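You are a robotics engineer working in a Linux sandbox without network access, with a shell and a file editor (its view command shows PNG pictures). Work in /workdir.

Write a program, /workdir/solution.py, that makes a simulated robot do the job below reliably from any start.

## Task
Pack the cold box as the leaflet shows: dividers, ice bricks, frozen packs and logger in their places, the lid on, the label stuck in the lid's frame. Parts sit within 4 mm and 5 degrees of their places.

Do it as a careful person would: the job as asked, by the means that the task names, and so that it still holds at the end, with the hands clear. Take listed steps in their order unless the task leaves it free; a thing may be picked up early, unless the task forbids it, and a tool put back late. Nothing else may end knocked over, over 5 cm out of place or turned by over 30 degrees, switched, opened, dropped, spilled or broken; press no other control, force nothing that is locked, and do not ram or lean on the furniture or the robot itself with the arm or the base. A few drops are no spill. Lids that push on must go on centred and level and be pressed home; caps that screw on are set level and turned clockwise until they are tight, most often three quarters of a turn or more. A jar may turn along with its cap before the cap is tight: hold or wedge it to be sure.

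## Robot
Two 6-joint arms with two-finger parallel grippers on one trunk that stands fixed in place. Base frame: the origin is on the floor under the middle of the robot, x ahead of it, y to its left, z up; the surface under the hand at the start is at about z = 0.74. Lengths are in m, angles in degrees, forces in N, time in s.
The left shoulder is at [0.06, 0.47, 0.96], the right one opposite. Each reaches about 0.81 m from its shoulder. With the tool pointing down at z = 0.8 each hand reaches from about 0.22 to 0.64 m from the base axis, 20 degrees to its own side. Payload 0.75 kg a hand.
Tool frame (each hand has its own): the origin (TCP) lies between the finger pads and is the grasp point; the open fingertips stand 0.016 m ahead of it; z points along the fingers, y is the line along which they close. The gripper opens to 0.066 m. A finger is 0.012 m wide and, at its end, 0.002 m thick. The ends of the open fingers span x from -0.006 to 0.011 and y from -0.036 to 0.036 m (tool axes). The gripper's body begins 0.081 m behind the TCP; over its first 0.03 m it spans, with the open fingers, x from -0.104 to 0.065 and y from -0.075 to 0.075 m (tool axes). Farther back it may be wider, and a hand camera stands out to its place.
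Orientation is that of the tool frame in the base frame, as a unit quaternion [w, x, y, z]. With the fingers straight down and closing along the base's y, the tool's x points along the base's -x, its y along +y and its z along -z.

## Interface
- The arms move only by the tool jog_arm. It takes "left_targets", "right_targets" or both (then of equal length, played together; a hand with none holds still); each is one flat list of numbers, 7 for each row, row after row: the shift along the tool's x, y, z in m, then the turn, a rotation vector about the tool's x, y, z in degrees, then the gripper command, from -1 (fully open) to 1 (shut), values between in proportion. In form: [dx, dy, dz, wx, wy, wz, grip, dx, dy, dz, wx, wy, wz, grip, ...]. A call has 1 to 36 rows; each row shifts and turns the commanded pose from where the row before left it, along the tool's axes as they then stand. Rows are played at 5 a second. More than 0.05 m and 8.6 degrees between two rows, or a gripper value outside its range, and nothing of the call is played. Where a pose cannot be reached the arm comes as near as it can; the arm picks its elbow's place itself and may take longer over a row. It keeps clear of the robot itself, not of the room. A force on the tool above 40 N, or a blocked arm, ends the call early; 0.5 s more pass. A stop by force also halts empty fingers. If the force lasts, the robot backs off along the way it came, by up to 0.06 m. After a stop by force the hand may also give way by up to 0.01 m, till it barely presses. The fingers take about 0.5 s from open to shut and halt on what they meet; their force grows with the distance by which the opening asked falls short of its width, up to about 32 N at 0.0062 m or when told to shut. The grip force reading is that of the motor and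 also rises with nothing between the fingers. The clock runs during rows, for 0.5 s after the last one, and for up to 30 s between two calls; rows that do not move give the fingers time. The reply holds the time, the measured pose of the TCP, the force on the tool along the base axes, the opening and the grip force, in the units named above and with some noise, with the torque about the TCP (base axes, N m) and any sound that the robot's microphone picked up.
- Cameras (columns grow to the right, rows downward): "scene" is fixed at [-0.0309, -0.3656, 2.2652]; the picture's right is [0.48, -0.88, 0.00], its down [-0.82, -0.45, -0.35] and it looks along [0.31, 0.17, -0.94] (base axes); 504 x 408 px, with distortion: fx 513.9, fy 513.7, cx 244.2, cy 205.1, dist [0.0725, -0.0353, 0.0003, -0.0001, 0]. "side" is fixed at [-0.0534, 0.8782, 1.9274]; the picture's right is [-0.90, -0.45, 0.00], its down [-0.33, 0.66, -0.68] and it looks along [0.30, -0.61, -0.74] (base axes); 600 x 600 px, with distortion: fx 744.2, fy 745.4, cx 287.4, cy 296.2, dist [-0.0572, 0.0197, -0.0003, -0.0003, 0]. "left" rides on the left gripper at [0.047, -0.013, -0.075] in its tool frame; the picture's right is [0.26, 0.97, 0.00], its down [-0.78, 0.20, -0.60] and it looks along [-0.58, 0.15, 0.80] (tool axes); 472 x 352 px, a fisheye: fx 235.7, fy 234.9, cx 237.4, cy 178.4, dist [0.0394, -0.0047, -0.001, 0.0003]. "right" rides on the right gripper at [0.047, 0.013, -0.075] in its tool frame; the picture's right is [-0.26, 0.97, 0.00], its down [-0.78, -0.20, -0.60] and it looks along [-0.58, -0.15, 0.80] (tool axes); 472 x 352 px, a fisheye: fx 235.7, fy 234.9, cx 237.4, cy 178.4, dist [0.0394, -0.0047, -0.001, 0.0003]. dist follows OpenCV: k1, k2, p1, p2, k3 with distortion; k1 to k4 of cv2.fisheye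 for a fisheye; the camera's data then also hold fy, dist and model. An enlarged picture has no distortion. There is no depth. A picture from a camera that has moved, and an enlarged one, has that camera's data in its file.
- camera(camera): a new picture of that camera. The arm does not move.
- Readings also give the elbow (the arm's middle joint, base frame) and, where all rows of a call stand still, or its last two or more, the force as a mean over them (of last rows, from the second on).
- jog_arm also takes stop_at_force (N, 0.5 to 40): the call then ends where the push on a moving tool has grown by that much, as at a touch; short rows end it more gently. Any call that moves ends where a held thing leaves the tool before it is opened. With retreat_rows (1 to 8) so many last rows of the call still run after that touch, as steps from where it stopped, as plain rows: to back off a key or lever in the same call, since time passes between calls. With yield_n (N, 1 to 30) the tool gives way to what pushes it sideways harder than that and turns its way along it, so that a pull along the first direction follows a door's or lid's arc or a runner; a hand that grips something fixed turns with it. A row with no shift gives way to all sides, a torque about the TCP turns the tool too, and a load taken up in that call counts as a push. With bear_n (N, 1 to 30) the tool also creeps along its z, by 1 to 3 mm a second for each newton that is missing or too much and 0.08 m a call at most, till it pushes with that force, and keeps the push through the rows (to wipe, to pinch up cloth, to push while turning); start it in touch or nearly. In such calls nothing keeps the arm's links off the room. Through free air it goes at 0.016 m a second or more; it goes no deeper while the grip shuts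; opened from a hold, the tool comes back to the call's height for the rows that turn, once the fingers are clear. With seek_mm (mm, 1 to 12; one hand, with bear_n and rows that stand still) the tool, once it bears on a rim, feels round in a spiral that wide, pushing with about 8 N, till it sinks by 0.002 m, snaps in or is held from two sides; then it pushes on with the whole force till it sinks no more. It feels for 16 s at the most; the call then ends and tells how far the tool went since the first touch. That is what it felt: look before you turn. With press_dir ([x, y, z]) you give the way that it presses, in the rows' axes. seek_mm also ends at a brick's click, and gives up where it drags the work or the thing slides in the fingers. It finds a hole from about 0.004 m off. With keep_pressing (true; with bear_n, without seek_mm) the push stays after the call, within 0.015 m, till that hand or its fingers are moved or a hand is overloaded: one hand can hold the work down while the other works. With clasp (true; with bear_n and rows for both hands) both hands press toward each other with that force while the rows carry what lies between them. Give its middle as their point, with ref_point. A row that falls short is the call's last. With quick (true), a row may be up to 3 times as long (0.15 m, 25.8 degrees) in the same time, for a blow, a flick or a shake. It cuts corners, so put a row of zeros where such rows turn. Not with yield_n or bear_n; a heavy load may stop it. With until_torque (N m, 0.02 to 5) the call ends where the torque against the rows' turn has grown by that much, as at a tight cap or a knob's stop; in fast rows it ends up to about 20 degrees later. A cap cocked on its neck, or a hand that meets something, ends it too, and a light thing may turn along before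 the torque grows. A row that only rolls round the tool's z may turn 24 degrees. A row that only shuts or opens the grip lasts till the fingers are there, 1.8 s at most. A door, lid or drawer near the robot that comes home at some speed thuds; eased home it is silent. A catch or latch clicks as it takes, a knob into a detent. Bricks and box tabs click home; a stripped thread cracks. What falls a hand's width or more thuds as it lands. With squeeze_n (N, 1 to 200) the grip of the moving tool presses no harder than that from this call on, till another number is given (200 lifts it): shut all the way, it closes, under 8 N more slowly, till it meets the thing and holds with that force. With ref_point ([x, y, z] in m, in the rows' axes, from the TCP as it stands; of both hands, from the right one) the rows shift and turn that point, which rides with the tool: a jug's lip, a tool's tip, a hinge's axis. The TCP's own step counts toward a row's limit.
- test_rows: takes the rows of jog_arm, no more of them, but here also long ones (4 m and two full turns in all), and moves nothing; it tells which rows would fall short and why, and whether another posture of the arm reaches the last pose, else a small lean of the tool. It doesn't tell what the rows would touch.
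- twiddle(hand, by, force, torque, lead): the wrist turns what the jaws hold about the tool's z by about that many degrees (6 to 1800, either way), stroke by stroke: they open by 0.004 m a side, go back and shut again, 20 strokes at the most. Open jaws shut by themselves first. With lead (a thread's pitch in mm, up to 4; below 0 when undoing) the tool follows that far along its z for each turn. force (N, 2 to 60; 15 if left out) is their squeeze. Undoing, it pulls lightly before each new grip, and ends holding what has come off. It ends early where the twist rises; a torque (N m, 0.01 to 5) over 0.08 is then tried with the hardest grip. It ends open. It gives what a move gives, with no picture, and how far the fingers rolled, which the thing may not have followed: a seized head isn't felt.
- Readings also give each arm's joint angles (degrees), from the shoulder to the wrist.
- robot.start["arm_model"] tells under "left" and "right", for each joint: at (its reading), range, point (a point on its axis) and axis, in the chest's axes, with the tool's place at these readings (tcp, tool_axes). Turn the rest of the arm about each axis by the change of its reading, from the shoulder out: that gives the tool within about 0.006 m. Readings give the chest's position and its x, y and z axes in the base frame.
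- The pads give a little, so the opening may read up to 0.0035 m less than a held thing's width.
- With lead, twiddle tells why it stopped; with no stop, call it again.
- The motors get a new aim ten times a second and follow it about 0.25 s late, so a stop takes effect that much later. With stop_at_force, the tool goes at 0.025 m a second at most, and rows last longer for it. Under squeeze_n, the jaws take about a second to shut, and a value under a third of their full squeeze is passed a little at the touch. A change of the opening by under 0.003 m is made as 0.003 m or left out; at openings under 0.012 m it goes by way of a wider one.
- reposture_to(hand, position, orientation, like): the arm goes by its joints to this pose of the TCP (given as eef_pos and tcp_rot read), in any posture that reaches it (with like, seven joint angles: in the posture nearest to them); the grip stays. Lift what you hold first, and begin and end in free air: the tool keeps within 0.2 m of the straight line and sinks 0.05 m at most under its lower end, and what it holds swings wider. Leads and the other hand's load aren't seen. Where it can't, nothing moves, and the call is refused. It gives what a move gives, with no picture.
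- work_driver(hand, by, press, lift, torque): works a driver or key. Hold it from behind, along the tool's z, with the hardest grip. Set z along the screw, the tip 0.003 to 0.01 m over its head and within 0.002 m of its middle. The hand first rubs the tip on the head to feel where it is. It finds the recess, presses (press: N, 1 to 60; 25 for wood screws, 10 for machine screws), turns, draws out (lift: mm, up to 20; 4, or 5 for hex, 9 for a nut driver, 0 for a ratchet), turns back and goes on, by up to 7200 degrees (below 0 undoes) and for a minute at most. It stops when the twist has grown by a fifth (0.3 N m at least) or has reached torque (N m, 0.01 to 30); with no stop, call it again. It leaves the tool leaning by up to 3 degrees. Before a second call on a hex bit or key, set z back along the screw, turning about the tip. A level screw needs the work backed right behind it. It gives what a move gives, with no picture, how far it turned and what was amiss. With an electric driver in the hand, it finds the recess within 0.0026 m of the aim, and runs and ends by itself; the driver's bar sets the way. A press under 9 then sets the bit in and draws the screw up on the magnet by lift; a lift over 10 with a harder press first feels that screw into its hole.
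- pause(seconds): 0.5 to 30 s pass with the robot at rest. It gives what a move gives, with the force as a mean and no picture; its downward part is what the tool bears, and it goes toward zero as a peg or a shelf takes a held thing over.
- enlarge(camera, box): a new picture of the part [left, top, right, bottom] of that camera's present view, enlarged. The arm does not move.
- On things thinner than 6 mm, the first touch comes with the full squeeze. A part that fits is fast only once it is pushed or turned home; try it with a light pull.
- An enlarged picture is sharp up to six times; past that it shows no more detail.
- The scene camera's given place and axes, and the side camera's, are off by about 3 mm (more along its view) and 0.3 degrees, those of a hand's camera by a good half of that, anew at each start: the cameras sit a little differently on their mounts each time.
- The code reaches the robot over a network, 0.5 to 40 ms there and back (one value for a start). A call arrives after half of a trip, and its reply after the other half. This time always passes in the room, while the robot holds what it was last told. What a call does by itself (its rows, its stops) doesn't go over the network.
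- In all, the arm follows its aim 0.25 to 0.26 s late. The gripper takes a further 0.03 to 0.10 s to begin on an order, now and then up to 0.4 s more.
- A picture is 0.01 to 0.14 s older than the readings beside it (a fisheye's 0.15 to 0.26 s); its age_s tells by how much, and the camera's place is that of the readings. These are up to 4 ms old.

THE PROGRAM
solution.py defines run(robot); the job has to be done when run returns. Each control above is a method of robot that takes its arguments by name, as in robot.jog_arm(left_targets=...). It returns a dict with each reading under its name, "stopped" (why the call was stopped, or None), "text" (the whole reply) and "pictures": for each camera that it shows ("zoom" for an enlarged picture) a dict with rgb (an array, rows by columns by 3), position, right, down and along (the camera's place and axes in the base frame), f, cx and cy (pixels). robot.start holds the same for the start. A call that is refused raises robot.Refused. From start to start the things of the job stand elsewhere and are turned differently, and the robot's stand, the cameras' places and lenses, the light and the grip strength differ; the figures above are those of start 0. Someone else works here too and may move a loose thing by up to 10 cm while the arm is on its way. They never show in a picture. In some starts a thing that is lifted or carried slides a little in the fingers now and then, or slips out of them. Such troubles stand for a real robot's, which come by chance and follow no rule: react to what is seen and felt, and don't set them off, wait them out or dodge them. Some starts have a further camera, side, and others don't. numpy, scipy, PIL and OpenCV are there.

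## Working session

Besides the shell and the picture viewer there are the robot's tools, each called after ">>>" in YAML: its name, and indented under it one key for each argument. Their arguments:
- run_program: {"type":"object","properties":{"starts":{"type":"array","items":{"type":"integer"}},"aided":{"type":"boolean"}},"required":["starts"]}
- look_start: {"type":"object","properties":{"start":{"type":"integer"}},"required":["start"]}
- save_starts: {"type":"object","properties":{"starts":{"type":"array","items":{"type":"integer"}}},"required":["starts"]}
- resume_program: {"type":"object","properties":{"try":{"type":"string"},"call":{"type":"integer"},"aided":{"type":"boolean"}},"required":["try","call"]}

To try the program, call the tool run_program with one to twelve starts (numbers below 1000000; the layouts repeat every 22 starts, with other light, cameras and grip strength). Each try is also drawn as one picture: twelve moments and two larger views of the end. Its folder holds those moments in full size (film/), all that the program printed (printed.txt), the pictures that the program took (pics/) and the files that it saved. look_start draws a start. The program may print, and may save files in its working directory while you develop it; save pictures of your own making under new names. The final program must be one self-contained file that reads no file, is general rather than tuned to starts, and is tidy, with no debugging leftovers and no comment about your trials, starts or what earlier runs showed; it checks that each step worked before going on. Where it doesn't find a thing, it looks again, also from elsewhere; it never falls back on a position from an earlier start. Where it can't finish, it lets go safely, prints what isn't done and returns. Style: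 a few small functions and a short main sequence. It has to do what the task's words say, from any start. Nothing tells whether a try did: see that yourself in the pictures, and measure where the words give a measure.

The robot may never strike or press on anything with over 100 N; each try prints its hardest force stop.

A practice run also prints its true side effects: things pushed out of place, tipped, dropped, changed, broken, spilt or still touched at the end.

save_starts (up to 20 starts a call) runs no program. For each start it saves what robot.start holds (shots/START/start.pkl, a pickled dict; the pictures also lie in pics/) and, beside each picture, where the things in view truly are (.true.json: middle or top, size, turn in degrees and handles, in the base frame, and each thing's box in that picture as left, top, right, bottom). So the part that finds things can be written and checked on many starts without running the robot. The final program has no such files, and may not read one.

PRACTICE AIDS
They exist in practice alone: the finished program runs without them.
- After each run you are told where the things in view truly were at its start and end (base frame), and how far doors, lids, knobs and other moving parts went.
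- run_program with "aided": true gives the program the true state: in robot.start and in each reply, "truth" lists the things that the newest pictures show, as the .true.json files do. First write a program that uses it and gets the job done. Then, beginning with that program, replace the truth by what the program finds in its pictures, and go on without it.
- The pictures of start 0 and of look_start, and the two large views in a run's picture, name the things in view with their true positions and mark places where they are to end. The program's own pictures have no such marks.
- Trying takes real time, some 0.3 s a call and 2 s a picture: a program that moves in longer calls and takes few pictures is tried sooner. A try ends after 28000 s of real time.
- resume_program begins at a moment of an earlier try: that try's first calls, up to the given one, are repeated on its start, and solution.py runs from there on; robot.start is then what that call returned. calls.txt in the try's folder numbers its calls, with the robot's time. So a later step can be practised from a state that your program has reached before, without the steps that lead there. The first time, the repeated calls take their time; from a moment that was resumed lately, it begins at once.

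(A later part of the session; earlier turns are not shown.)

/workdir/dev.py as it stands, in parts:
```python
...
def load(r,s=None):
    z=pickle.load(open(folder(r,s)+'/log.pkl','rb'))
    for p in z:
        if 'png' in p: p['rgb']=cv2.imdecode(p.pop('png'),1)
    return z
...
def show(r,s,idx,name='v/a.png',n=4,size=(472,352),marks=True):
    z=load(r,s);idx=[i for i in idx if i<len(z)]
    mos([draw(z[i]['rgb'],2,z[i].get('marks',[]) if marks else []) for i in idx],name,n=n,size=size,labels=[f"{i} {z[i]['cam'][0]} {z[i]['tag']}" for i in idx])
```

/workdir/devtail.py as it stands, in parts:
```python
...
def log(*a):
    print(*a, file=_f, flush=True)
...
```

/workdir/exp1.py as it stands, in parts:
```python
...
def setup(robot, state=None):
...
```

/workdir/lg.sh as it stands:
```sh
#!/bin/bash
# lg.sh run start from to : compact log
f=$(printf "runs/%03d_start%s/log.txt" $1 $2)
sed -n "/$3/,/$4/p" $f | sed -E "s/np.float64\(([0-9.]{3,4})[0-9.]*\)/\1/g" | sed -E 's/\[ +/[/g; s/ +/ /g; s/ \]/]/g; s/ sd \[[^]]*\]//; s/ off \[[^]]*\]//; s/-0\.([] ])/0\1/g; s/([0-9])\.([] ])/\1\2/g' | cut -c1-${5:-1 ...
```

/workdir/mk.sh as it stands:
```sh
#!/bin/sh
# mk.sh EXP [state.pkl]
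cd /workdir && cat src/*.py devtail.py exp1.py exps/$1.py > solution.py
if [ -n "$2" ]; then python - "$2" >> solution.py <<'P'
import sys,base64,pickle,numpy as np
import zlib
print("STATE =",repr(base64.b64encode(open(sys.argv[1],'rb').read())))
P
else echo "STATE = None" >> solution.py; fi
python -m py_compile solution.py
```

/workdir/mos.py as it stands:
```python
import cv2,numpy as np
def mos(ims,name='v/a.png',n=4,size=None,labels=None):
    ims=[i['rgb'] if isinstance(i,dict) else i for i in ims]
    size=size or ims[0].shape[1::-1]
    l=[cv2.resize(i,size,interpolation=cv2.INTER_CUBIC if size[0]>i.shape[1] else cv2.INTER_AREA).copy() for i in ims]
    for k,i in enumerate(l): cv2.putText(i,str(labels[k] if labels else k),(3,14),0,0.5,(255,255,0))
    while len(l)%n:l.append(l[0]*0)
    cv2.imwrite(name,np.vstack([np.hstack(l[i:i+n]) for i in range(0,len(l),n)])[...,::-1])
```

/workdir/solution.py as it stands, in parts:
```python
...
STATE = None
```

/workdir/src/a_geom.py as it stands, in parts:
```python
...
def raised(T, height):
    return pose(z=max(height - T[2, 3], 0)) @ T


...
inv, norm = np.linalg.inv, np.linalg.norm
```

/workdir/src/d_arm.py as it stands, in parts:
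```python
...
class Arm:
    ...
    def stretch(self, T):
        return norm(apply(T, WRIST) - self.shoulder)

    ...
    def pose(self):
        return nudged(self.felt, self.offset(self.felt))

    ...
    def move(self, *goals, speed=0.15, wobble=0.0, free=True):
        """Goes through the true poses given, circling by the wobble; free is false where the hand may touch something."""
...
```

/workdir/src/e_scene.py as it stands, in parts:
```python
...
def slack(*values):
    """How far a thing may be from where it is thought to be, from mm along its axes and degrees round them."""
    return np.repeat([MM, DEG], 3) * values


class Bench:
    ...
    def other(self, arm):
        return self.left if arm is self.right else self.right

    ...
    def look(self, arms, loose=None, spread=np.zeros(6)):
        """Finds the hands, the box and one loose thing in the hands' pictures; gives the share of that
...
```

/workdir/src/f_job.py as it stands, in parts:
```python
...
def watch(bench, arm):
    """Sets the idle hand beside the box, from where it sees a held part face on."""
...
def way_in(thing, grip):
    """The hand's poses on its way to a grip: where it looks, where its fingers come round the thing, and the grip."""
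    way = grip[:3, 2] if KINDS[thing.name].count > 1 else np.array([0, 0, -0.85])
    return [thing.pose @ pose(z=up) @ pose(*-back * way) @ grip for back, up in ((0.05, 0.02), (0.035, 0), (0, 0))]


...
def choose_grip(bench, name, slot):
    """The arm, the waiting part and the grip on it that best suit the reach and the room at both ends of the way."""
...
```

```bash
cd /workdir && ./lg.sh 26 26 "SAVE logger0" "zzzz" 210 | head -90; tail -75 runs/026_start26/calls.txt | cut -c1-120 | head -30
```

```text
SAVE logger0 822.8
## lid 0
 plan 0.095 left 0 [35 0 -0.01 0.003 0.101 0.006]
 mv r 834.9 [0.418 -0.282 1.077] miss [0.2 -0.9 2 0.7 0.2 0.3] F [-8 -0.3 -2.4] 0.0659
 see r 0.78 None box [418.5 -11.7 -0.2] bo0.78/586 li0.81/304 br0.82/36 br0.92/35 br0.97/36 pa0.57/39 pa0.27/15 pa0.31/19 pa0.59/36 # 118
 loc r [-1 1 -0.5 -0.1 0.3 0]
EVENT stopped in row 33 (left hand): the force on the tool passed its limit at 40 N (the readings are from after the stop); the commanded pose is now the measured one
STOP left stopped in row 33 (left hand): the force on the tool passed its limit at 40 N (the readings are from after the stop); the commanded pose is now the measured one [-7.52 -0.289 -49.793 1.883 2.305 -0.72
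EVENT the left arm was stopped # 119 # 120
 T {'name': 'cold box lid', 'centre': [0.64, -0.004, 0.765], 'size': [0.318, 0.2, 0.05], 'yaw': -90.0, 'tilt': 0, 'foot_top_z': [0.74, 0.79]}
 T {'name': 'shipping label', 'centre': [0.59, -0.414, 0.815], 'size': [0.076, 0.114, 0.0], 'yaw': -113.0, 'tilt': 0, 'foot_top_z': [0.814, 0.816]}
 grip l 0.0661 0.1
 mv l 846.4 [0.628 0.101 0.956] miss [-16.9 14.3 -13.7 0.5 0.6 0.1] F [15.1 -13.1 -0.4] 0.0661
 grip r 0.0659 0.0
 mv r 848.7 [0.416 -0.281 1.097] miss [-1.8 0.4 -0.7 0.3 0.1 0] F [0.6 -0.7 -5.9] 0.0659
 mv l 854.1 [0.151 0.172 1.032] miss [1 2.2 2.5 0 -1.4 -0.2] F [0.5 -7 0.7] 0.0661
 mv r 859.9 [0.15 -0.17 1.031] miss [0.2 -0.2 1.1 -0.2 -1.1 -0.3] F [2.3 -7.5 -2.3] 0.0659
## lid 0
survey lid [455.3 7.7 770 0 0 -0.2] [1] [84] # 121
 plan 1.97 left 0 [65 -0.044 -0.01 0.032 1.948 -0.018]
 mv r 872.5 [0.416 -0.28 1.074] miss [-1.5 1.6 -1 0.4 0.3 0.3] F [-8.3 0.3 -3.5] 0.0659
 see r 0.77 None box [418.8 -11.9 -0.2] bo0.77/584 br0.80/35 br0.97/37 br1.00/37 pa0.58/39 pa0.24/13 pa0.30/18 pa0.59/36 # 122
 loc r [-1.3 0.9 -0.9 0 0.2 0.2]
EVENT stopped in row 21 (left hand): the force on the tool passed its limit at 55 N (the readings are from after the stop); the commanded pose is now the measured one
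STOP left stopped in row 21 (left hand): the force on the tool passed its limit at 55 N (the readings are from after the stop); the commanded pose is now the measured one [-1.171 8.505 -72.934 0.44 5.512 1.305]
EVENT the left arm was stopped # 123 # 124
 T {'name': 'cold box lid', 'centre': [0.64, -0.004, 0.765], 'size': [0.318, 0.2, 0.05], 'yaw': -90.0, 'tilt': 0, 'foot_top_z': [0.74, 0.79]}
 T {'name': 'shipping label', 'centre': [0.59, -0.414, 0.815], 'size': [0.076, 0.114, 0.0], 'yaw': -113.0, 'tilt': 0, 'foot_top_z': [0.814, 0.816]}
 grip l 0.0661 0.0
 mv l 880.5 [0.398 0.084 0.968] miss [-1.2 -0.1 -2.4 -0.2 1.1 -0.5] F [-1.1 0.7 -6.9] 0.0661
 grip r 0.0659 0.1
 mv r 882.8 [0.414 -0.28 1.092] miss [-2.3 0.6 -2.1 0.3 0.6 0] F [0.6 -0.2 -4.3] 0.0659
 mv l 886.3 [0.152 0.171 1.031] miss [1.9 1.4 0.6 -0.6 -0.4 0.4] F [1.2 -4.5 -1] 0.0661
 mv r 892.1 [0.149 -0.169 1.03] miss [-1.4 0.7 0.2 -0.5 -0.8 -0.2] F [2.8 -7.3 -2.1] 0.0659
## lid 0
survey lid [455.4 9 770 0 0 -0.2] [1] [78] # 125
 plan 1.987 left 0 [65 -0.044 -0.01 0.032 1.965 -0.017]
 mv r 904.8 [0.416 -0.278 1.073] miss [-1.7 3.6 -2 0.3 0.6 0.2] F [-8.6 0.2 -2.6] 0.0659
 see r 0.74 None box [419.1 -12.1 -0.2] bo0.74/563 br0.80/35 br0.97/37 br1.00/37 pa0.57/39 pa0.20/11 pa0.25/15 pa0.59/36 # 126
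 loc r [-1.1 0.9 -0.5 0 0.2 0.2]
EVENT stopped in row 20 (left hand): the force on the tool passed its limit at 53 N (the readings are from after the stop); the commanded pose is now the measured one
STOP left stopped in row 20 (left hand): the force on the tool passed its limit at 53 N (the readings are from after the stop); the commanded pose is now the measured one [-2.199 6.857 -74.341 0.792 4.331 0.74]
EVENT the left arm was stopped # 127 # 128
 T {'name': 'cold box lid', 'centre': [0.64, -0.004, 0.765], 'size': [0.318, 0.2, 0.05], 'yaw': -90.0, 'tilt': 0, 'foot_top_z': [0.74, 0.79]}
 T {'name': 'shipping label', 'centre': [0.59, -0.414, 0.815], 'size': [0.076, 0.114, 0.0], 'yaw': -113.0, 'tilt': 0, 'foot_top_z': [0.814, 0.816]}
 grip l 0.0659 0.1
 mv l 912.7 [0.398 0.091 0.965] miss [-1.7 2.9 -4.8 0 0.8 0.1] F [-0.5 1.9 -7.1] 0.0661
 grip r 0.0659 0.1
 mv r 915.0 [0.414 -0.279 1.091] miss [-2.8 -0.6 -2.7 0.1 0.5 -0.1] F [-0.1 -0.7 -5.5] 0.0659
 mv l 918.5 [0.15 0.17 1.033] miss [0.3 -0.4 2.8 -0.7 -0.7 0.4] F [0.8 -8.6 1] 0.0661
 mv r 924.3 [0.149 -0.169 1.029] miss [-0.9 1.4 -0.6 -0.6 -1.1 -0.3] F [2.9 -7.6 -3.8] 0.0659
## lid 0
survey lid [455.4 7.7 770 0 0 -0.2] [0] [0] # 129
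EVENT not seen lid
survey lid [495.4 -118.2 770 0 0 0.1] [0.982] [109] # 130
 plan 0.411 right 0 [10 0.006 -0.01 0.008 0.413 -0.011]
 mv l 939.2 [0.42 0.259 1.072] miss [-0.2 1.4 -2.7 -0.7 1.3 0] F [-9.4 0.2 -3.2] 0.0661
 see l 0.74 None box [419.3 -12 -0.2] bo0.74/560 di0.55/47 br0.37/15 br0.91/40 pa0.83/52 lo0.80/16 la0.93/83 pa0.54/36 pa0.56/35 pa0.70/50 # 131
 loc l [-1.1 -0.6 -0.8 0.2 0.2 -0.4]
EVENT stopped in row 24 (right hand): the force on the tool passed its limit at 70 N (the readings are from after the stop); the commanded pose is now the measured one
STOP right stopped in row 24 (right hand): the force on the tool passed its limit at 70 N (the readings are from after the stop); the commanded pose is now the measured one [-3.825 -7.83 -75.753 -2.311 2.651 -0
EVENT the right arm was stopped # 132 # 133
 T {'name': 'cold box lid', 'centre': [0.64, -0.004, 0.765], 'size': [0.318, 0.2, 0.05], 'yaw': -90.0, 'tilt': 0, 'foot_top_z': [0.74, 0.79]}
 T {'name': 'shipping label', 'centre': [0.59, -0.414, 0.815], 'size': [0.076, 0.114, 0.0], 'yaw': -113.0, 'tilt': 0, 'foot_top_z': [0.814, 0.816]}
 grip l 0.0661 0.1
 mv l 947.5 [0.418 0.258 1.09] miss [-2.2 -1.1 -2.1 -0.3 1.1 -0.4] F [-0.1 -1 -6.5] 0.0661
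 grip r 0.0659 0.1
 mv r 950.2 [0.5 -0.199 0.964] miss [-0.5 -0.5 -5.7 -0.5 0.9 -0.1] F [0.6 0.5 -5.9] 0.0659
 mv l 956.0 [0.15 0.173 1.029] miss [0 3 -1.2 0.3 -1.1 0.4] F [3.3 6.7 -3.2] 0.0661
 mv r 960.4 [0.151 -0.172 1.03] miss [1.1 -2.2 -0.3 -0.4 -1 0.2] F [2.7 -7.2 -2.5] 0.0659
## lid 0
survey lid [455.1 7.9 770 0 0 -0.2] [0] [0] # 134
EVENT not seen lid
survey lid [495.3 -117.8 770 0 0 0] [0.988] [81] # 135
 plan 0.407 right 0 [0 0 -0.01 0.009 0.408 -0.01]
 mv l 975.2 [0.419 0.257 1.073] miss [-1.7 -1.1 -1.5 -0.3 0.6 -0.2] F [-8.7 0.7 -2.4] 0.0661
 see l 0.74 None box [419.5 -11.9 -0.2] bo0.74/559 di0.52/46 br0.34/14 br0.98/43 pa0.77/50 lo1.00/20 la0.81/74 pa0.50/34 pa0.57/36 pa0.75/53 # 136
 loc l [-0.8 -0.8 -1 0.2 0.2 -0.3]
EVENT stopped in row 23 (right hand): the force on the tool passed its limit at 48 N (the readings are from after the stop); the commanded pose is now the measured one
STOP right stopped in row 23 (right hand): the force on the tool passed its limit at 48 N (the readings are from after the stop); the commanded pose is now the measured one [-0.641 -5.839 -74.617 -2.483 2.315 -
EVENT the right arm was stopped # 137 # 138
 T {'name': 'cold box lid', 'centre': [0.64, -0.004, 0.765], 'size': [0.318, 0.2, 0.05], 'yaw': -90.0, 'tilt': 0, 'foot_top_z': [0.74, 0.79]}
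 T {'name': 'shipping label', 'centre': [0.59, -0.414, 0.815], 'size': [0.076, 0.114, 0.0], 'yaw': -113.0, 'tilt': 0, 'foot_top_z': [0.814, 0.816]}
 grip l 0.0661 0.0
 mv l 983.4 [0.418 0.257 1.091] miss [-1.7 -0.2 -2.3 0 0.9 -0.1] F [-0.8 0.3 -5.4] 0.0661
 grip r 0.0655 0.1
 mv r 986.1 [0.499 -0.197 0.965] miss [2.5 1.6 -5.3 -0.3 0.4 0.2] F [0.4 -0.1 -5.9] 0.0655
 mv l 991.9 [0.15 0.17 1.029] miss [-0.2 0 -1.4 0.2 -1 -0.1] F [2.9 7.1 -3.3] 0.0661
 mv r 996.1 [0.148 -0.174 1.027] miss [-2 -3.8 -2.9 -0.1 -1.3 -0.3] F [1.7 -5.8 -0.7] 0.0655
369 807.1 s camera
370 811.0 s jog_arm
371 818.8 s jog_arm
372 819.9 s jog_arm
373 821.5 s jog_arm
374 822.8 s jog_arm
375 822.8 s camera
376 823.7 s camera
377 834.9 s jog_arm
378 834.9 s camera
379 843.2 s jog_arm
380 843.2 s enlarge
381 843.3 s enlarge
382 844.7 s jog_arm
383 846.4 s jog_arm
384 847.8 s jog_arm
385 848.7 s jog_arm
386 854.1 s jog_arm
387 859.9 s jog_arm
388 859.9 s enlarge
389 862.2 s enlarge
390 872.5 s jog_arm
391 872.5 s camera
392 877.6 s jog_arm
393 877.7 s enlarge
394 877.7 s enlarge
395 879.1 s jog_arm
396 880.5 s jog_arm
397 881.8 s jog_arm
398 882.8 s jog_arm
```

```bash
cd /workdir && ./lg.sh 26 6 "SAVE logger0" "## label" 210 | head -90
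```

```text
SAVE logger0 752.4
## lid 0
 plan 0.021 right 0 [30 -0.013 -0.01 0.007 0.024 0.01]
 mv r 762.0 [0.625 -0.102 0.849] miss [-1.4 3.6 -3.8 -0.2 0.9 0.1] F [-18.4 -12.9 1] 0.066
 see r 0.9 [-0.5 -0.9 0.8 0.5 0.1 -0.1] box [414.9 -12.5 -0.4] li0.90/209 la0.83/10 # 109
 loc r [-0.3 0.5 -2.6 -0.1 0 -0.1]
 TRUE [0.655, -0.015, 0.765] -90.0 0 [0.74, 0.79] est-true [-15 -6.3 0.8] rot [0.5 0.1 -0.1]
 mv r 763.8 [0.625 -0.104 0.818] miss [-1 2.4 -2.9 -0.3 0.3 0.6] F [16 12.2 -1.7] 0.044
 mv r 765.4 [0.625 -0.104 0.79] miss [-1.2 2.1 -1 0.1 0.3 0.2] F [-0.3 1 3.9] 0.044
 grip r 0.0 17.6
EVENT the fingers missed the lid # 110 # 111
 T {'name': 'cold box lid', 'centre': [0.694, -0.001, 0.765], 'size': [0.318, 0.2, 0.05], 'yaw': -90.0, 'tilt': 0, 'foot_top_z': [0.74, 0.79]}
 T {'name': 'shipping label', 'centre': [0.615, -0.375, 0.815], 'size': [0.076, 0.114, 0.0], 'yaw': -77.0, 'tilt': 0, 'foot_top_z': [0.814, 0.816]}
 grip l 0.066 0.1
 mv l 769.4 [0.415 0.258 1.097] miss [-1.5 -0.7 -0.6 -0.6 0.3 -0.4] F [0.7 -2.1 -4.4] 0.066
 grip r 0.006 1.2
 mv r 774.1 [0.613 -0.116 0.969] miss [-12.6 -10.2 -0.8 0.2 -0.2 -0.3] F [17.4 14.9 2.4] 0.006
 mv l 780.1 [0.152 0.17 1.03] miss [1.5 0.4 0.1 0 -1.3 0.2] F [2.1 4.6 -1.2] 0.066
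 mv r 785.3 [0.149 -0.172 1.03] miss [-1.1 -2.2 -0.3 -0.2 -1.6 -0.2] F [1.8 5 0.2] 0.006
## lid 0
survey lid [697.9 -2.5 770 0 0 -0.4] [0.996] [527] # 112
 plan 0.153 right 0 [40 -0.038 -0.01 0.02 0.143 0.002]
 mv l 798.5 [0.415 0.258 1.075] miss [-1.2 0.6 -0.4 -0.6 0.1 -0.1] F [-7.6 1.3 -2.4] 0.066
 see l 0.76 None box [415.1 -12.4 -0.4] bo0.76/574 di0.51/43 br0.80/32 br0.93/41 pa0.54/34 pa0.18/11 pa0.52/37 pa0.76/51 lo1.00/20 la0.98/92 li0.88/415 # 113
 loc l [-0.7 -0.7 -0.9 0.3 0.2 -0.2]
 mv r 806.2 [0.651 -0.086 0.847] miss [-0.8 1.1 -5.1 -0.2 0.4 0.1] F [-13.7 -12.1 1.6] 0.0656
 see r 0.9 [-1.1 -1 0.9 0.2 0.1 -0.1] box [415.1 -12.4 -0.4] li0.90/265 # 114
 loc r [0.3 0.6 -2 -0.2 0 0]
 TRUE [0.693, -0.002, 0.765] -90.0 0 [0.74, 0.79] est-true [-0.4 -1.1 0.9] rot [0.2 0.1 -0.1]
 mv r 807.9 [0.649 -0.087 0.813] miss [-2 1 -6.9 -0.5 0.6 0.3] F [17.1 14.7 -5] 0.0435
 mv r 809.2 [0.65 -0.087 0.793] miss [-1.2 1.3 2.8 0.5 -0.1 0.1] F [0.9 1.7 4.2] 0.0435
 grip r 0.0233 22.1
 in hand [0.751 0 -1.851 0 0.327 0]
 mv r 812.7 [0.651 -0.086 0.865] miss [0.6 1.6 3.6 0.5 -0.1 -0.3] F [18.1 16.7 -4.3] 0.0233
 mv r 817.1 [0.367 -0.1 0.988] miss [-1.3 -2.6 1.5 0.1 -0.8 -0.4] F [6.1 10.4 -0.6] 0.0233
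 lower 0.03 lean 0.0 foot [0.1 -2.8 32.3 0.1 -0.8 -0.4]
 mv r 818.7 [0.366 -0.099 0.974] miss [-1.9 -1.2 2.6 0.3 -0.6 -0.1] F [0.6 1.8 3.8] 0.0233
 lower 0.015 lean 0.0 foot [-1.2 -1.1 18.5 0.3 -0.6 -0.1]
 see l 0.87 [0.3 0.1 -1.5 -0.7 -0.1 -0.2] box [415 -12.4 -0.4] bo0.76/105 pa0.85/34 la0.98/63 li0.87/383 # 115
 see r 0.89 [0.5 -0.7 -0.5 -0.5 -0.2 -0.1] box [415.1 -12.6 -0.3] la1.00/19 li0.89/141 # 116
 loc l [0 -0.6 0.4 0.2 -0.1 -0.1]
 loc r [0.1 1.7 -1.3 0.1 0 0]
 TRUE [0.41, -0.016, 0.947] -90.0 1 [0.92, 0.974] est-true [-0.7 1.4 1.2] rot [0 -0.7 -0.3]
 mv r 821.0 [0.367 -0.097 0.961] miss [-0.8 0.2 1.9 0.2 -0.4 0.1] F [0.2 1.4 4.5] 0.0233
 lower 0.003 lean 0.0 foot [-0.6 0.4 5.6 0.2 -0.4 0.1]
 mv r 827.0 [0.368 -0.097 0.948] miss [0.1 0.4 2.1 0.2 -0.4 0] F [-0.1 -1.8 2.6] 0.0233
 lower -0.01 lean 0.0 foot [0.4 0.7 -7.2 0.2 -0.4 0]
 grip r 0.0303 0.0
 mv r 829.5 [0.368 -0.098 0.971] miss [0 -0.6 1.1 0.3 -0.1 -0.2] F [-0.4 0.4 -6.1] 0.0303
 in hand [1.245 -0.698 -2.401 -0.506 0.127 -0.117]
PRESS lid
 mv r 835.7 [0.413 -0.284 1.074] miss [-0.8 -0.9 -0.6 0.8 0.2 -0.1] F [-8.9 0.7 -2.4] 0.066
 see r 0.93 None box [415.1 -12.8 -0.3] bo0.93/39 li0.84/406 # 117
 loc r [-1 2.7 1 0 0.1 0.3]
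 mv l 842.5 [0.419 -0.007 0.957] miss [3.8 2 -1.8 0.6 0 0.2] F [2.2 -2.6 3.5] 0.0
 mv l 845.3 [0.42 -0.009 0.945] miss [4.4 0.8 15.8 -1 -0.6 0.4] F [2.5 1.4 15.7] 0.0
 proud 0.0038361412625487305
 mv l 849.5 [0.415 0.257 1.073] miss [-1.8 0.2 -1.6 -0.4 0.6 -0.1] F [9.1 -2.8 1.6] 0.066
 see l 0.96 None box [415.1 -13.2 -0.4] bo0.96/52 la0.89/72 li0.93/428 # 118
 loc l [0.1 -1 1.3 0.4 -0.1 -0.1]
 see r 0.77 [-0.8 -0.9 0.3 0.4 0.1 -0.2] box [415.1 -13.2 -0.4] bo0.98/43 li0.77/370 # 119
 see l 0.91 [-0.9 -1.1 0.6 0.2 0.1 -0.2] box [415.2 -12.8 -0.4] bo1.00/54 la1.00/83 li0.91/421 # 120
 loc r [0.4 0.7 0.5 -0.1 -0.1 0]
 loc l [-0.5 -2.1 -0.8 0.4 0 -0.2]
 TRUE [0.41, -0.015, 0.92] -90.0 0 [0.895, 0.945] est-true [0 -0.5 0.6] rot [0.2 0.1 -0.2]
 SEAT lid [0.77 0.91] [-0.9 -1.1 0.6 0.2 0.1 -0.2]
SAVE lid0 849.5
## label
```

```bash
cd /workdir && cat dev.py sh.py | head -80; grep -n "STOP left stopped in row 33" runs/026_start26/log.txt | cut -c150-400; cat runs/026_start26/printed.txt; grep -h " mv " runs/02[0-6]_*/log.txt | python -c "
import sys,re,numpy as np
R=[]
for l in sys.stdin:
    m=re.findall(r'\[([^\]]*)\]',l)
    p=np.array(m[0].split(),float);F=np.array(m[2].split(),float);R.append((np.linalg.norm(F),l.strip()[:150]))
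R.sort(reverse=True)
for r in R[:25]:print(round(r[0],1),re.sub(' +',' ',r[1]))
"
```

```text
import glob,pickle,json,time,sys,os
from mos import mos
for f in sorted(glob.glob('/workdir/src/*.py')): exec(compile(open(f).read(),f,'exec'))
np.set_printoptions(precision=3,suppress=True,linewidth=220)
U=np.array([MM]*3+[DEG]*3)
def draw(v,k=2,marks=None):
    im=cv2.resize(v.data['rgb'] if hasattr(v,'log') else v,None,fx=k,fy=k,interpolation=cv2.INTER_CUBIC).copy()
    for px,f in (marks if marks is not None else getattr(v,'marks',[])[-1:]):
        for p,g in zip(px,f): cv2.circle(im,tuple(np.round(((np.clip(p,-99,9999)+0.5)*k-0.5)*16).astype(int).tolist()),14,(0,255,0) if g else (255,0,0),-1,cv2.LINE_AA,4)
    return im
def log(*a): print(*a)
def folder(r,s=None): return sorted(glob.glob(f'/workdir/runs/{r:03d}_*' if s is None else f'/workdir/runs/{r:03d}_start{s}'))[0]
def load(r,s=None):
    z=pickle.load(open(folder(r,s)+'/log.pkl','rb'))
    for p in z:
        if 'png' in p: p['rgb']=cv2.imdecode(p.pop('png'),1)
    return z
def startof(r): return int(sorted(glob.glob(f'/workdir/runs/{r:03d}_*'))[0].split('start')[1].split('_')[0])
def true0(s,n): return [t for t in json.load(open(f'/workdir/shots/{s%22}/pics/000_scene.true.json'))['things'] if n in t['name']]
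class Fake:
    def __init__(s,n): s.start=pickle.load(open(f'/workdir/shots/{n}/start.pkl','rb'))
def note(*a,**k): pass
def show(r,s,idx,name='v/a.png',n=4,size=(472,352),marks=True):
    z=load(r,s);idx=[i for i in idx if i<len(z)]
    mos([draw(z[i]['rgb'],2,z[i].get('marks',[]) if marks else []) for i in idx],name,n=n,size=size,labels=[f"{i} {z[i]['cam'][0]} {z[i]['tag']}" for i in idx])
import re,sys,glob,collections,numpy as np
D=collections.defaultdict(list)
for r in sys.argv[1:]:
  for f in glob.glob(f'runs/{int(r):03d}_start*/log.txt'):
    for blk in open(f).read().split('## ')[1:]:
        n=blk.split()[0]
        e=re.findall(r'see [lr] ([0-9.]+) \[',blk)
        for k,x in enumerate(e[:3]): D[n,k].append(float(x))
for k,v in sorted(D.items()): print(k,len(v),np.sort(v)[:8],np.median(v))
e is now the measured one [ -7.52   -0.289 -49.793   1.883   2.305  -0.727] [40.4, 67.3, 0.0, 16.3, -24.0, 66.1, 45.9]
Trouble: the pack slipped out
Trouble: the left arm was stopped
Trouble: the left arm was stopped
Trouble: the left arm was stopped
Trouble: the right arm was stopped
Trouble: the right arm was stopped
Not done: lid, label
38.9 mv l 870.8 [0.639 0.075 0.798] miss [-2.7 -4. 7.8 -0. -0. -0.7] F [-29. 24.5 8.7] 0.0437
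31.1 mv l 421.0 [ 0.371 -0.096 0.951] miss [ 0.7 -0.7 0.4 -0.4 0.2 0.3] F [ 7.9 -29.9 -3.1] 0.0218
30.4 mv l 575.9 [ 0.409 -0.065 0.918] miss [-0.1 -1.5 -2.4 -0.1 0.1 0.5] F [ 11.7 -28. -1.5] 0.0256
30.3 mv l 544.2 [ 0.412 -0.071 0.915] miss [ 1.7 0.2 -7. -0. 0.4 0.4] F [ 11.5 -28. -1.6] 0.0253
30.2 mv l 403.6 [ 0.363 -0.106 0.936] miss [-1.4 -2.4 -3.2 -0.7 0.1 0.1] F [ 8.5 -28.8 -3.3] 0.0216
30.0 mv l 541.3 [ 0.412 -0.071 0.944] miss [ 1.2 0.2 -3.7 -0.1 0.5 0.4] F [ 11.7 -27.6 -0.8] 0.0253
29.8 mv l 536.5 [ 0.404 -0.073 0.889] miss [-3.1 -2.2 -3.5 -0.3 0.4 0.1] F [ 11.1 -27.4 -3.4] 0.0252
29.7 mv l 686.9 [ 0.404 -0.07 0.941] miss [-1.3 -0.1 -3.6 0.2 0.4 0.1] F [ 12. -27.2 -0.6] 0.0253
29.7 mv l 590.7 [ 0.415 -0.034 0.97 ] miss [-1.6 -1.4 -3.9 0.1 0.2 0.2] F [ 13.1 -26.5 2.5] 0.0252
29.6 mv l 412.5 [0.402 0.004 1.032] miss [-1.6 -2.1 -4. 0.7 -0.2 -0.3] F [ 12.8 -26.5 3.4] 0.0217
29.6 mv l 369.1 [ 0.384 -0.087 1.026] miss [-1.4 -3.3 -7. 0.6 0.1 -0.6] F [ 8.3 -28.4 -1.2] 0.0217
29.3 mv l 414.6 [0.405 0.004 1.021] miss [-0.2 -1.9 -1.7 0.1 -0.1 -0. ] F [ 12.9 -26.2 2.6] 0.0217
29.3 mv l 421.6 [0.404 0.01 1.032] miss [ 1.1 -1. -4.1 0.5 -0.1 0. ] F [ 15. -24.9 3.3] 0.0218
29.2 mv l 373.8 [ 0.356 -0.097 0.991] miss [ 0.6 -0.4 -0.2 0. 0. -0. ] F [ 9. -27.8 0.1] 0.0217
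29.0 mv l 414.0 [0.41 0.004 1.019] miss [ 0.2 -0.1 -2.8 0.6 0.4 0.2] F [ 13.8 -25.4 2.7] 0.0218
29.0 mv l 376.4 [ 0.387 -0.094 1.013] miss [-0.8 -1.6 -8.5 1.1 -0.1 -0.4] F [ 8.1 -27.8 -0.3] 0.0217
28.8 mv l 421.5 [0.414 0.011 1.032] miss [-0. -0.6 -3.8 0.6 -0.4 -0.5] F [ 14.2 -24.8 3.2] 0.0217
28.5 mv l 524.6 [ 0.395 -0.06 0.999] miss [ 0.1 1.1 -3.8 0.5 0.3 0.4] F [ 9.6 -26.8 0. ] 0.0257
28.3 mv l 411.9 [0.399 0.001 1.029] miss [ 0.1 -1.3 -5.5 0.6 -0.2 0.1] F [ 14.3 -24. 4.6] 0.0216
28.2 mv l 373.6 [ 0.389 -0.082 1.023] miss [-0.5 -2.3 -8.3 0.8 0.3 -0.4] F [ 9.2 -26.7 -0.2] 0.0217
28.2 mv l 622.5 [ 0.401 -0.032 0.944] miss [-1.9 0.1 -4.6 0.1 0.2 0.1] F [ 12.9 -25.1 0.1] 0.0245
28.2 mv l 421.0 [ 0.415 -0.001 1.031] miss [ 0.5 -1. -4.4 0.5 -0.6 -0.3] F [ 13.9 -24.2 4. ] 0.0218
28.2 mv l 428.6 [ 0.401 -0. 1.031] miss [ 0.5 -1.4 -6.3 0.7 -0.2 0.1] F [ 13.9 -24.2 3.8] 0.0217
28.0 mv l 533.4 [ 0.403 -0.067 0.889] miss [-0.9 -2.5 -1.5 -0.2 -0.1 -0.2] F [ 10.8 -25.8 -0.8] 0.0251
27.9 mv l 593.2 [ 0.404 -0.033 0.941] miss [-1.4 -1.3 -6.4 0.4 0.4 0.2] F [ 13.2 -24.6 -0.8] 0.0245
```

```bash
cd /workdir && python -c "
from dev import *
show(26,26,[119,120,121],n=3,size=(560,480))
"; grep -h " mv " runs/02[0-6]_*/log.txt | python -c "
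import sys,re,numpy as np
R=[]
for l in sys.stdin:
    m=re.findall(r'\[([^\]]*)\]',l)
    p=np.array(m[0].split(),float);F=np.array(m[2].split(),float)
    if p[0]>0.55: R.append((np.linalg.norm(F),l.strip()[:150]))
R.sort(reverse=True)
for r in R[:12]:print(round(r[0],1),re.sub(' +',' ',r[1]))
"; grep -l "mv l 870.8" runs/02*/log.txt
```

```text
38.9 mv l 870.8 [0.639 0.075 0.798] miss [-2.7 -4. 7.8 -0. -0. -0.7] F [-29. 24.5 8.7] 0.0437
27.7 mv r 781.0 [ 0.635 -0.096 0.86 ] miss [-1.2 0.7 -0.7 0.1 0.2 0.5] F [20.4 18.3 -3.9] 0.023
27.3 mv r 831.7 [ 0.612 -0.083 0.888] miss [ 3.7 7.7 40.3 2.2 -3. 0.6] F [ 2.7 2.1 27.1] 0.066
25.9 mv r 796.5 [ 0.615 -0.083 0.888] miss [ 6. 7.7 39.9 2.3 -2.9 0.7] F [-1.4 -0.6 25.9] 0.066
25.6 mv r 761.3 [ 0.615 -0.084 0.887] miss [ 6.7 7.2 38.7 2.2 -2.8 0.2] F [-2.8 -2.6 25.3] 0.066
25.0 mv r 812.7 [ 0.651 -0.086 0.865] miss [ 0.6 1.6 3.6 0.5 -0.1 -0.3] F [18.1 16.7 -4.3] 0.0233
24.5 mv r 49.3 [ 0.639 -0.086 0.79 ] miss [-1.9 4.2 0. -0. 0.3 0.4] F [-19.6 -14. 4.5] 0.0439
24.2 mv r 746.3 [ 0.631 -0.103 0.814] miss [-0.6 0.4 -6.4 -0.2 0.7 -0.1] F [19. 14.6 -3.3] 0.0441
23.9 mv r 755.5 [ 0.633 -0.094 0.789] miss [-0.8 2.1 -0.8 -0.1 0.3 0.2] F [-18.3 -14.5 4.9] 0.0439
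23.8 mv r 49.3 [ 0.638 -0.091 0.788] miss [-1.7 2.7 -1.2 -0.4 0.4 0.3] F [-18.8 -13.7 4.9] 0.044
23.6 mv r 744.5 [ 0.63 -0.097 0.848] miss [ 0. 1. -4.7 -0.3 0.7 0.1] F [-18.6 -14.5 1.3] 0.0657
23.5 mv r 777.5 [ 0.635 -0.096 0.79 ] miss [-0.8 2.9 0.2 0.1 0.3 0.3] F [-18.6 -13.9 3.9] 0.0437
runs/025_start4/log.txt
```

View /workdir/v/a.png

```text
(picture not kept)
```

```bash
cd /workdir && python - <<'P'
import re,glob,numpy as np
for f in sorted(glob.glob('runs/02[3-6]_*/log.txt')):
    R={('l',0):[],('r',0):[],('l',1):[],('r',1):[]}
    for l in open(f):
        if l.startswith(' mv '):
            m=re.findall(r'\[([^\]]*)\]',l)
            p=np.array(m[0].split(),float);F=np.array(m[2].split(),float)
            R[l[4],int(p[0]>0.6 and abs(p[1])<0.15)].append(np.linalg.norm(F[:2]))
    print(f.split('/')[1],{k:round(max(v),0) for k,v in R.items() if v})
P
./lg.sh 25 4 "## lid" "PRESS lid" 150 | head -12; python - <<'P'
import pickle
s=pickle.load(open('/workdir/shots/0/start.pkl','rb'))
print(s['arm_model']['left'])
P
```

```text
023_start0 {('l', 0): np.float64(14.0), ('r', 0): np.float64(13.0), ('r', 1): np.float64(20.0)}
023_start11 {('l', 0): np.float64(14.0), ('r', 0): np.float64(13.0), ('l', 1): np.float64(21.0)}
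023_start12 {('l', 0): np.float64(14.0), ('r', 0): np.float64(14.0), ('r', 1): np.float64(24.0)}
023_start13 {('l', 0): np.float64(13.0), ('r', 0): np.float64(12.0), ('l', 1): np.float64(13.0), ('r', 1): np.float64(15.0)}
023_start14 {('l', 0): np.float64(14.0), ('r', 0): np.float64(12.0), ('r', 1): np.float64(21.0)}
023_start9 {('l', 0): np.float64(13.0), ('r', 0): np.float64(14.0), ('r', 1): np.float64(23.0)}
024_start0 {('l', 0): np.float64(28.0), ('r', 0): np.float64(27.0), ('r', 1): np.float64(21.0)}
024_start11 {('l', 0): np.float64(26.0), ('r', 0): np.float64(26.0), ('l', 1): np.float64(21.0)}
024_start13 {('l', 0): np.float64(27.0), ('r', 0): np.float64(26.0), ('l', 1): np.float64(22.0)}
025_start1 {('l', 0): np.float64(30.0), ('r', 0): np.float64(23.0), ('l', 1): np.float64(23.0)}
025_start15 {('l', 0): np.float64(27.0), ('r', 0): np.float64(26.0), ('r', 1): np.float64(27.0)}
025_start17 {('l', 0): np.float64(29.0), ('r', 0): np.float64(26.0), ('r', 1): np.float64(23.0)}
025_start19 {('l', 0): np.float64(29.0), ('r', 0): np.float64(24.0), ('r', 1): np.float64(21.0)}
025_start2 {('l', 0): np.float64(19.0), ('r', 0): np.float64(24.0)}
025_start21 {('l', 0): np.float64(30.0), ('r', 0): np.float64(26.0), ('r', 1): np.float64(22.0)}
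025_start4 {('l', 0): np.float64(30.0), ('r', 0): np.float64(25.0), ('l', 1): np.float64(38.0), ('r', 1): np.float64(6.0)}
025_start6 {('l', 0): np.float64(27.0), ('r', 0): np.float64(26.0), ('r', 1): np.float64(22.0)}
026_start24 {('l', 0): np.float64(29.0), ('r', 0): np.float64(25.0), ('r', 1): np.float64(18.0)}
026_start26 {('l', 0): np.float64(31.0), ('r', 0): np.float64(26.0), ('l', 1): np.float64(20.0)}
026_start27 {('l', 0): np.float64(28.0), ('r', 0): np.float64(26.0), ('l', 1): np.float64(21.0)}
026_start29 {('l', 0): np.float64(30.0), ('r', 0): np.float64(24.0), ('r', 1): np.float64(21.0)}
026_start30 {('l', 0): np.float64(27.0), ('r', 0): np.float64(25.0), ('r', 1): np.float64(20.0)}
026_start32 {('l', 0): np.float64(30.0), ('r', 0): np.float64(24.0), ('r', 1): np.float64(15.0)}
026_start34 {('l', 0): np.float64(29.0), ('r', 0): np.float64(26.0), ('r', 1): np.float64(24.0)}
026_start36 {('l', 0): np.float64(28.0), ('r', 0): np.float64(24.0), ('r', 1): np.float64(9.0)}
026_start43 {('l', 0): np.float64(28.0), ('r', 0): np.float64(26.0), ('r', 1): np.float64(24.0)}
026_start6 {('l', 0): np.float64(25.0), ('r', 0): np.float64(26.0), ('r', 1): np.float64(25.0)}
## lid 0
 plan 0.1 right 0 [40 0 -0.01 0.005 0.015 -0.005]
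 mv r 761.3 [0.615 -0.084 0.887] miss [6.7 7.2 38.7 2.2 -2.8 0.2] F [-2.8 -2.6 25.3] 0.066
 see r 0.89 [-1 -1.7 0.2 0.3 0.2 0.2] box [418.8 -17.2 -0.1] li0.89/253 # 109
 loc r [0.4 0.8 -0.3 0 -0.2 0]
 TRUE [0.64, -0.004, 0.765] -90.0 0 [0.74, 0.79] est-true [-0.7 -0.3 0.2] rot [0.3 0.2 0.3]
EVENT stopped in row 5 (right hand): the force on the tool passed its limit at 40 N (the readings are from after the stop); the commanded pose is now 
STOP right stopped in row 5 (right hand): the force on the tool passed its limit at 40 N (the readings are from after the stop); the commanded pose is
EVENT the right arm was stopped # 110 # 111
 T {'name': 'cold box lid', 'centre': [0.64, -0.004, 0.765], 'size': [0.318, 0.2, 0.05], 'yaw': -90.0, 'tilt': 0, 'foot_top_z': [0.74, 0.79]}
 T {'name': 'shipping label', 'centre': [0.59, -0.413, 0.815], 'size': [0.076, 0.114, 0.0], 'yaw': -113.0, 'tilt': 0, 'foot_top_z': [0.814, 0.816]}
 grip l 0.0656 0.1
{'at': [53.15, 22.68, 0.0, 68.26, 0.02, 90.38, 52.85], 'range': [[-175.0, 175.0], [-104.0, 70.0], [0.0, 0.0], [2.0, 178.0], [-175.0, 175.0], [-105.0, 126.0], [-175.0, 175.0]], 'point': [[0.06, 0.47, -0.048], [0.06, 0.47, 0.0], [0.06, 0.47, 0.0], [0.1623, 0.3335, 0.2538], [0.2823, 0.1735, 0.2506], [0.3422, 0.0935, 0.2489], [0.3407, 0.0954, 0.1442]], 'axis': [[0.0, 0.0, -1.0], [0.8002, 0.5997, 0.0], [0.0, 0.0, 0.0], [0.8002, 0.5997, 0.0], [-0.5997, 0.8001, 0.0164], [0.8002, 0.5998, -0.0004], [0.0141, -0.0182, 0.9997]], 'slides': [False, False, False, False, False, False, False], 'tcp': [0.3395, 0.0971, 0.0492], 'tool_axes': [[-0.9999, 0.0043, 0.0134], [0.0046, 0.9998, 0.0181], [-0.0133, 0.0181, -0.9997]]}
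```

```bash
cd /workdir && cat > exps/lidq.py <<'P'
def main(robot):
    g = setup(robot, STATE)
    arm, thing, grip = choose_grip(g, "lid", pose())
    watch(g, g.other(arm))
    before, near, hand = way_in(thing, grip)
    log(robot.start["arm_model"]["left"]["range"], arm.shoulder)
    def q(): log("   q", arm.reply[arm.side + "_joint angles"], "stretch", round(arm.stretch(arm.felt), 4), round(arm.stretch(arm.aim), 4), "felt", arm.felt[:3, 3], [l for l in arm.reply["text"].split("\n") if "joints allow" in l])
    arm.move(raised(arm.pose, 1.0), raised(before, 1.0)); q()
    for z in (0.96, 0.93, 0.90, 0.88, 0.86, 0.84):
        arm.move(raised(before, z), speed=0.05); q()
    g.look([arm], thing, slack(2, 2, 1, 0.7, 0.3, 1))
    before, near, hand = way_in(thing, grip)
    for z in (0.83, 0.815, 0.80, 0.79):
        arm.move(raised(hand, z), speed=0.03); q()
P
./mk.sh lidq runs/026_start26/logger0.pkl
```

```text
(no output)
```

>>> resume_program:
  try: "026_start26"
  call: 376
  aided: true

```text
start 26: the program crashed; ended at 858 s after 14 calls; force stops 1, the hardest at 40 N; side effects: none; picture: runs/027_start26/film.png
truly, at the start (base frame, m): card divider middle [0.393, -0.265, 0.799], turned -92.0 degrees; card divider middle [0.391, -0.305, 0.799], turned -92.0 degrees; card divider middle [0.389, -0.345, 0.799], turned -92.0 degrees; card divider middle [0.388, -0.385, 0.799], turned -92.0 degrees; card divider middle [0.386, -0.425, 0.799], turned -92.0 degrees; card divider middle [0.385, -0.465, 0.799], turned -92.0 degrees; ice brick middle [0.66, 0.323, 0.805], turned -91.0 degrees; ice brick middle [0.659, 0.265, 0.805], turned -91.0 degrees; ice brick middle [0.658, 0.207, 0.805], turned -91.0 degrees; frozen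 portion pack middle [0.438, 0.404, 0.808], turned -74.0 degrees; frozen portion pack middle [0.452, 0.342, 0.808], turned -74.0 degrees; frozen portion pack middle [0.465, 0.279, 0.808], turned -74.0 degrees; frozen portion pack middle [0.479, 0.217, 0.808], turned -74.0 degrees; temperature logger middle [0.636, -0.233, 0.782], turned -98.0 degrees; cold box lid middle [0.64, -0.004, 0.765], turned -90.0 degrees; shipping label middle [0.59, -0.414, 0.815], turned -113.0 degrees
truly, at the end (base frame, m): card divider middle [0.412, 0.094, 0.818], turned -90.0 degrees; card divider middle [0.411, 0.057, 0.818], turned -90.0 degrees; card divider middle [0.41, 0.018, 0.818], turned -90.0 degrees; card divider middle [0.412, -0.011, 0.818], turned -90.0 degrees; card divider middle [0.41, -0.088, 0.818], turned -90.0 degrees; card divider middle [0.411, -0.049, 0.818], turned -90.0 degrees; ice brick middle [0.413, 0.11, 0.824], turned -90.0 degrees; ice brick middle [0.415, 0.003, 0.824], turned -90.0 degrees; ice brick middle [0.409, -0.102, 0.824], turned -90.0 degrees; frozen portion pack middle [0.412, -0.067, 0.827], turned -88.0 degrees; frozen portion pack middle [0.412, 0.039, 0.827], turned -88.0 degrees; frozen portion pack middle [0.413, -0.028, 0.827], turned -88.0 degrees; frozen portion pack middle [0.412, 0.077, 0.827], turned -87.0 degrees; temperature logger middle [0.412, -0.134, 0.845], turned -90.0 degrees; cold box lid middle [0.64, -0.004, 0.765], turned -90.0 degrees; shipping label middle [0.59, -0.414, 0.815], turned -113.0 degrees
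Traceback (most recent call last):
  File "solution.py", line 1191, in run
    try: main(robot)
         ~~~~^^^^^^^
  File "solution.py", line 1234, in main
    arm.move(raised(hand, z), speed=0.03); q()
    ~~~~~~~~^^^^^^^^^^^^^^^^^^^^^^^^^^^^^
  File "solution.py", line 565, in move
    raise Mishap("the " + self.side + " arm was stopped")
<run_path>.Mishap: the left arm was stopped
```

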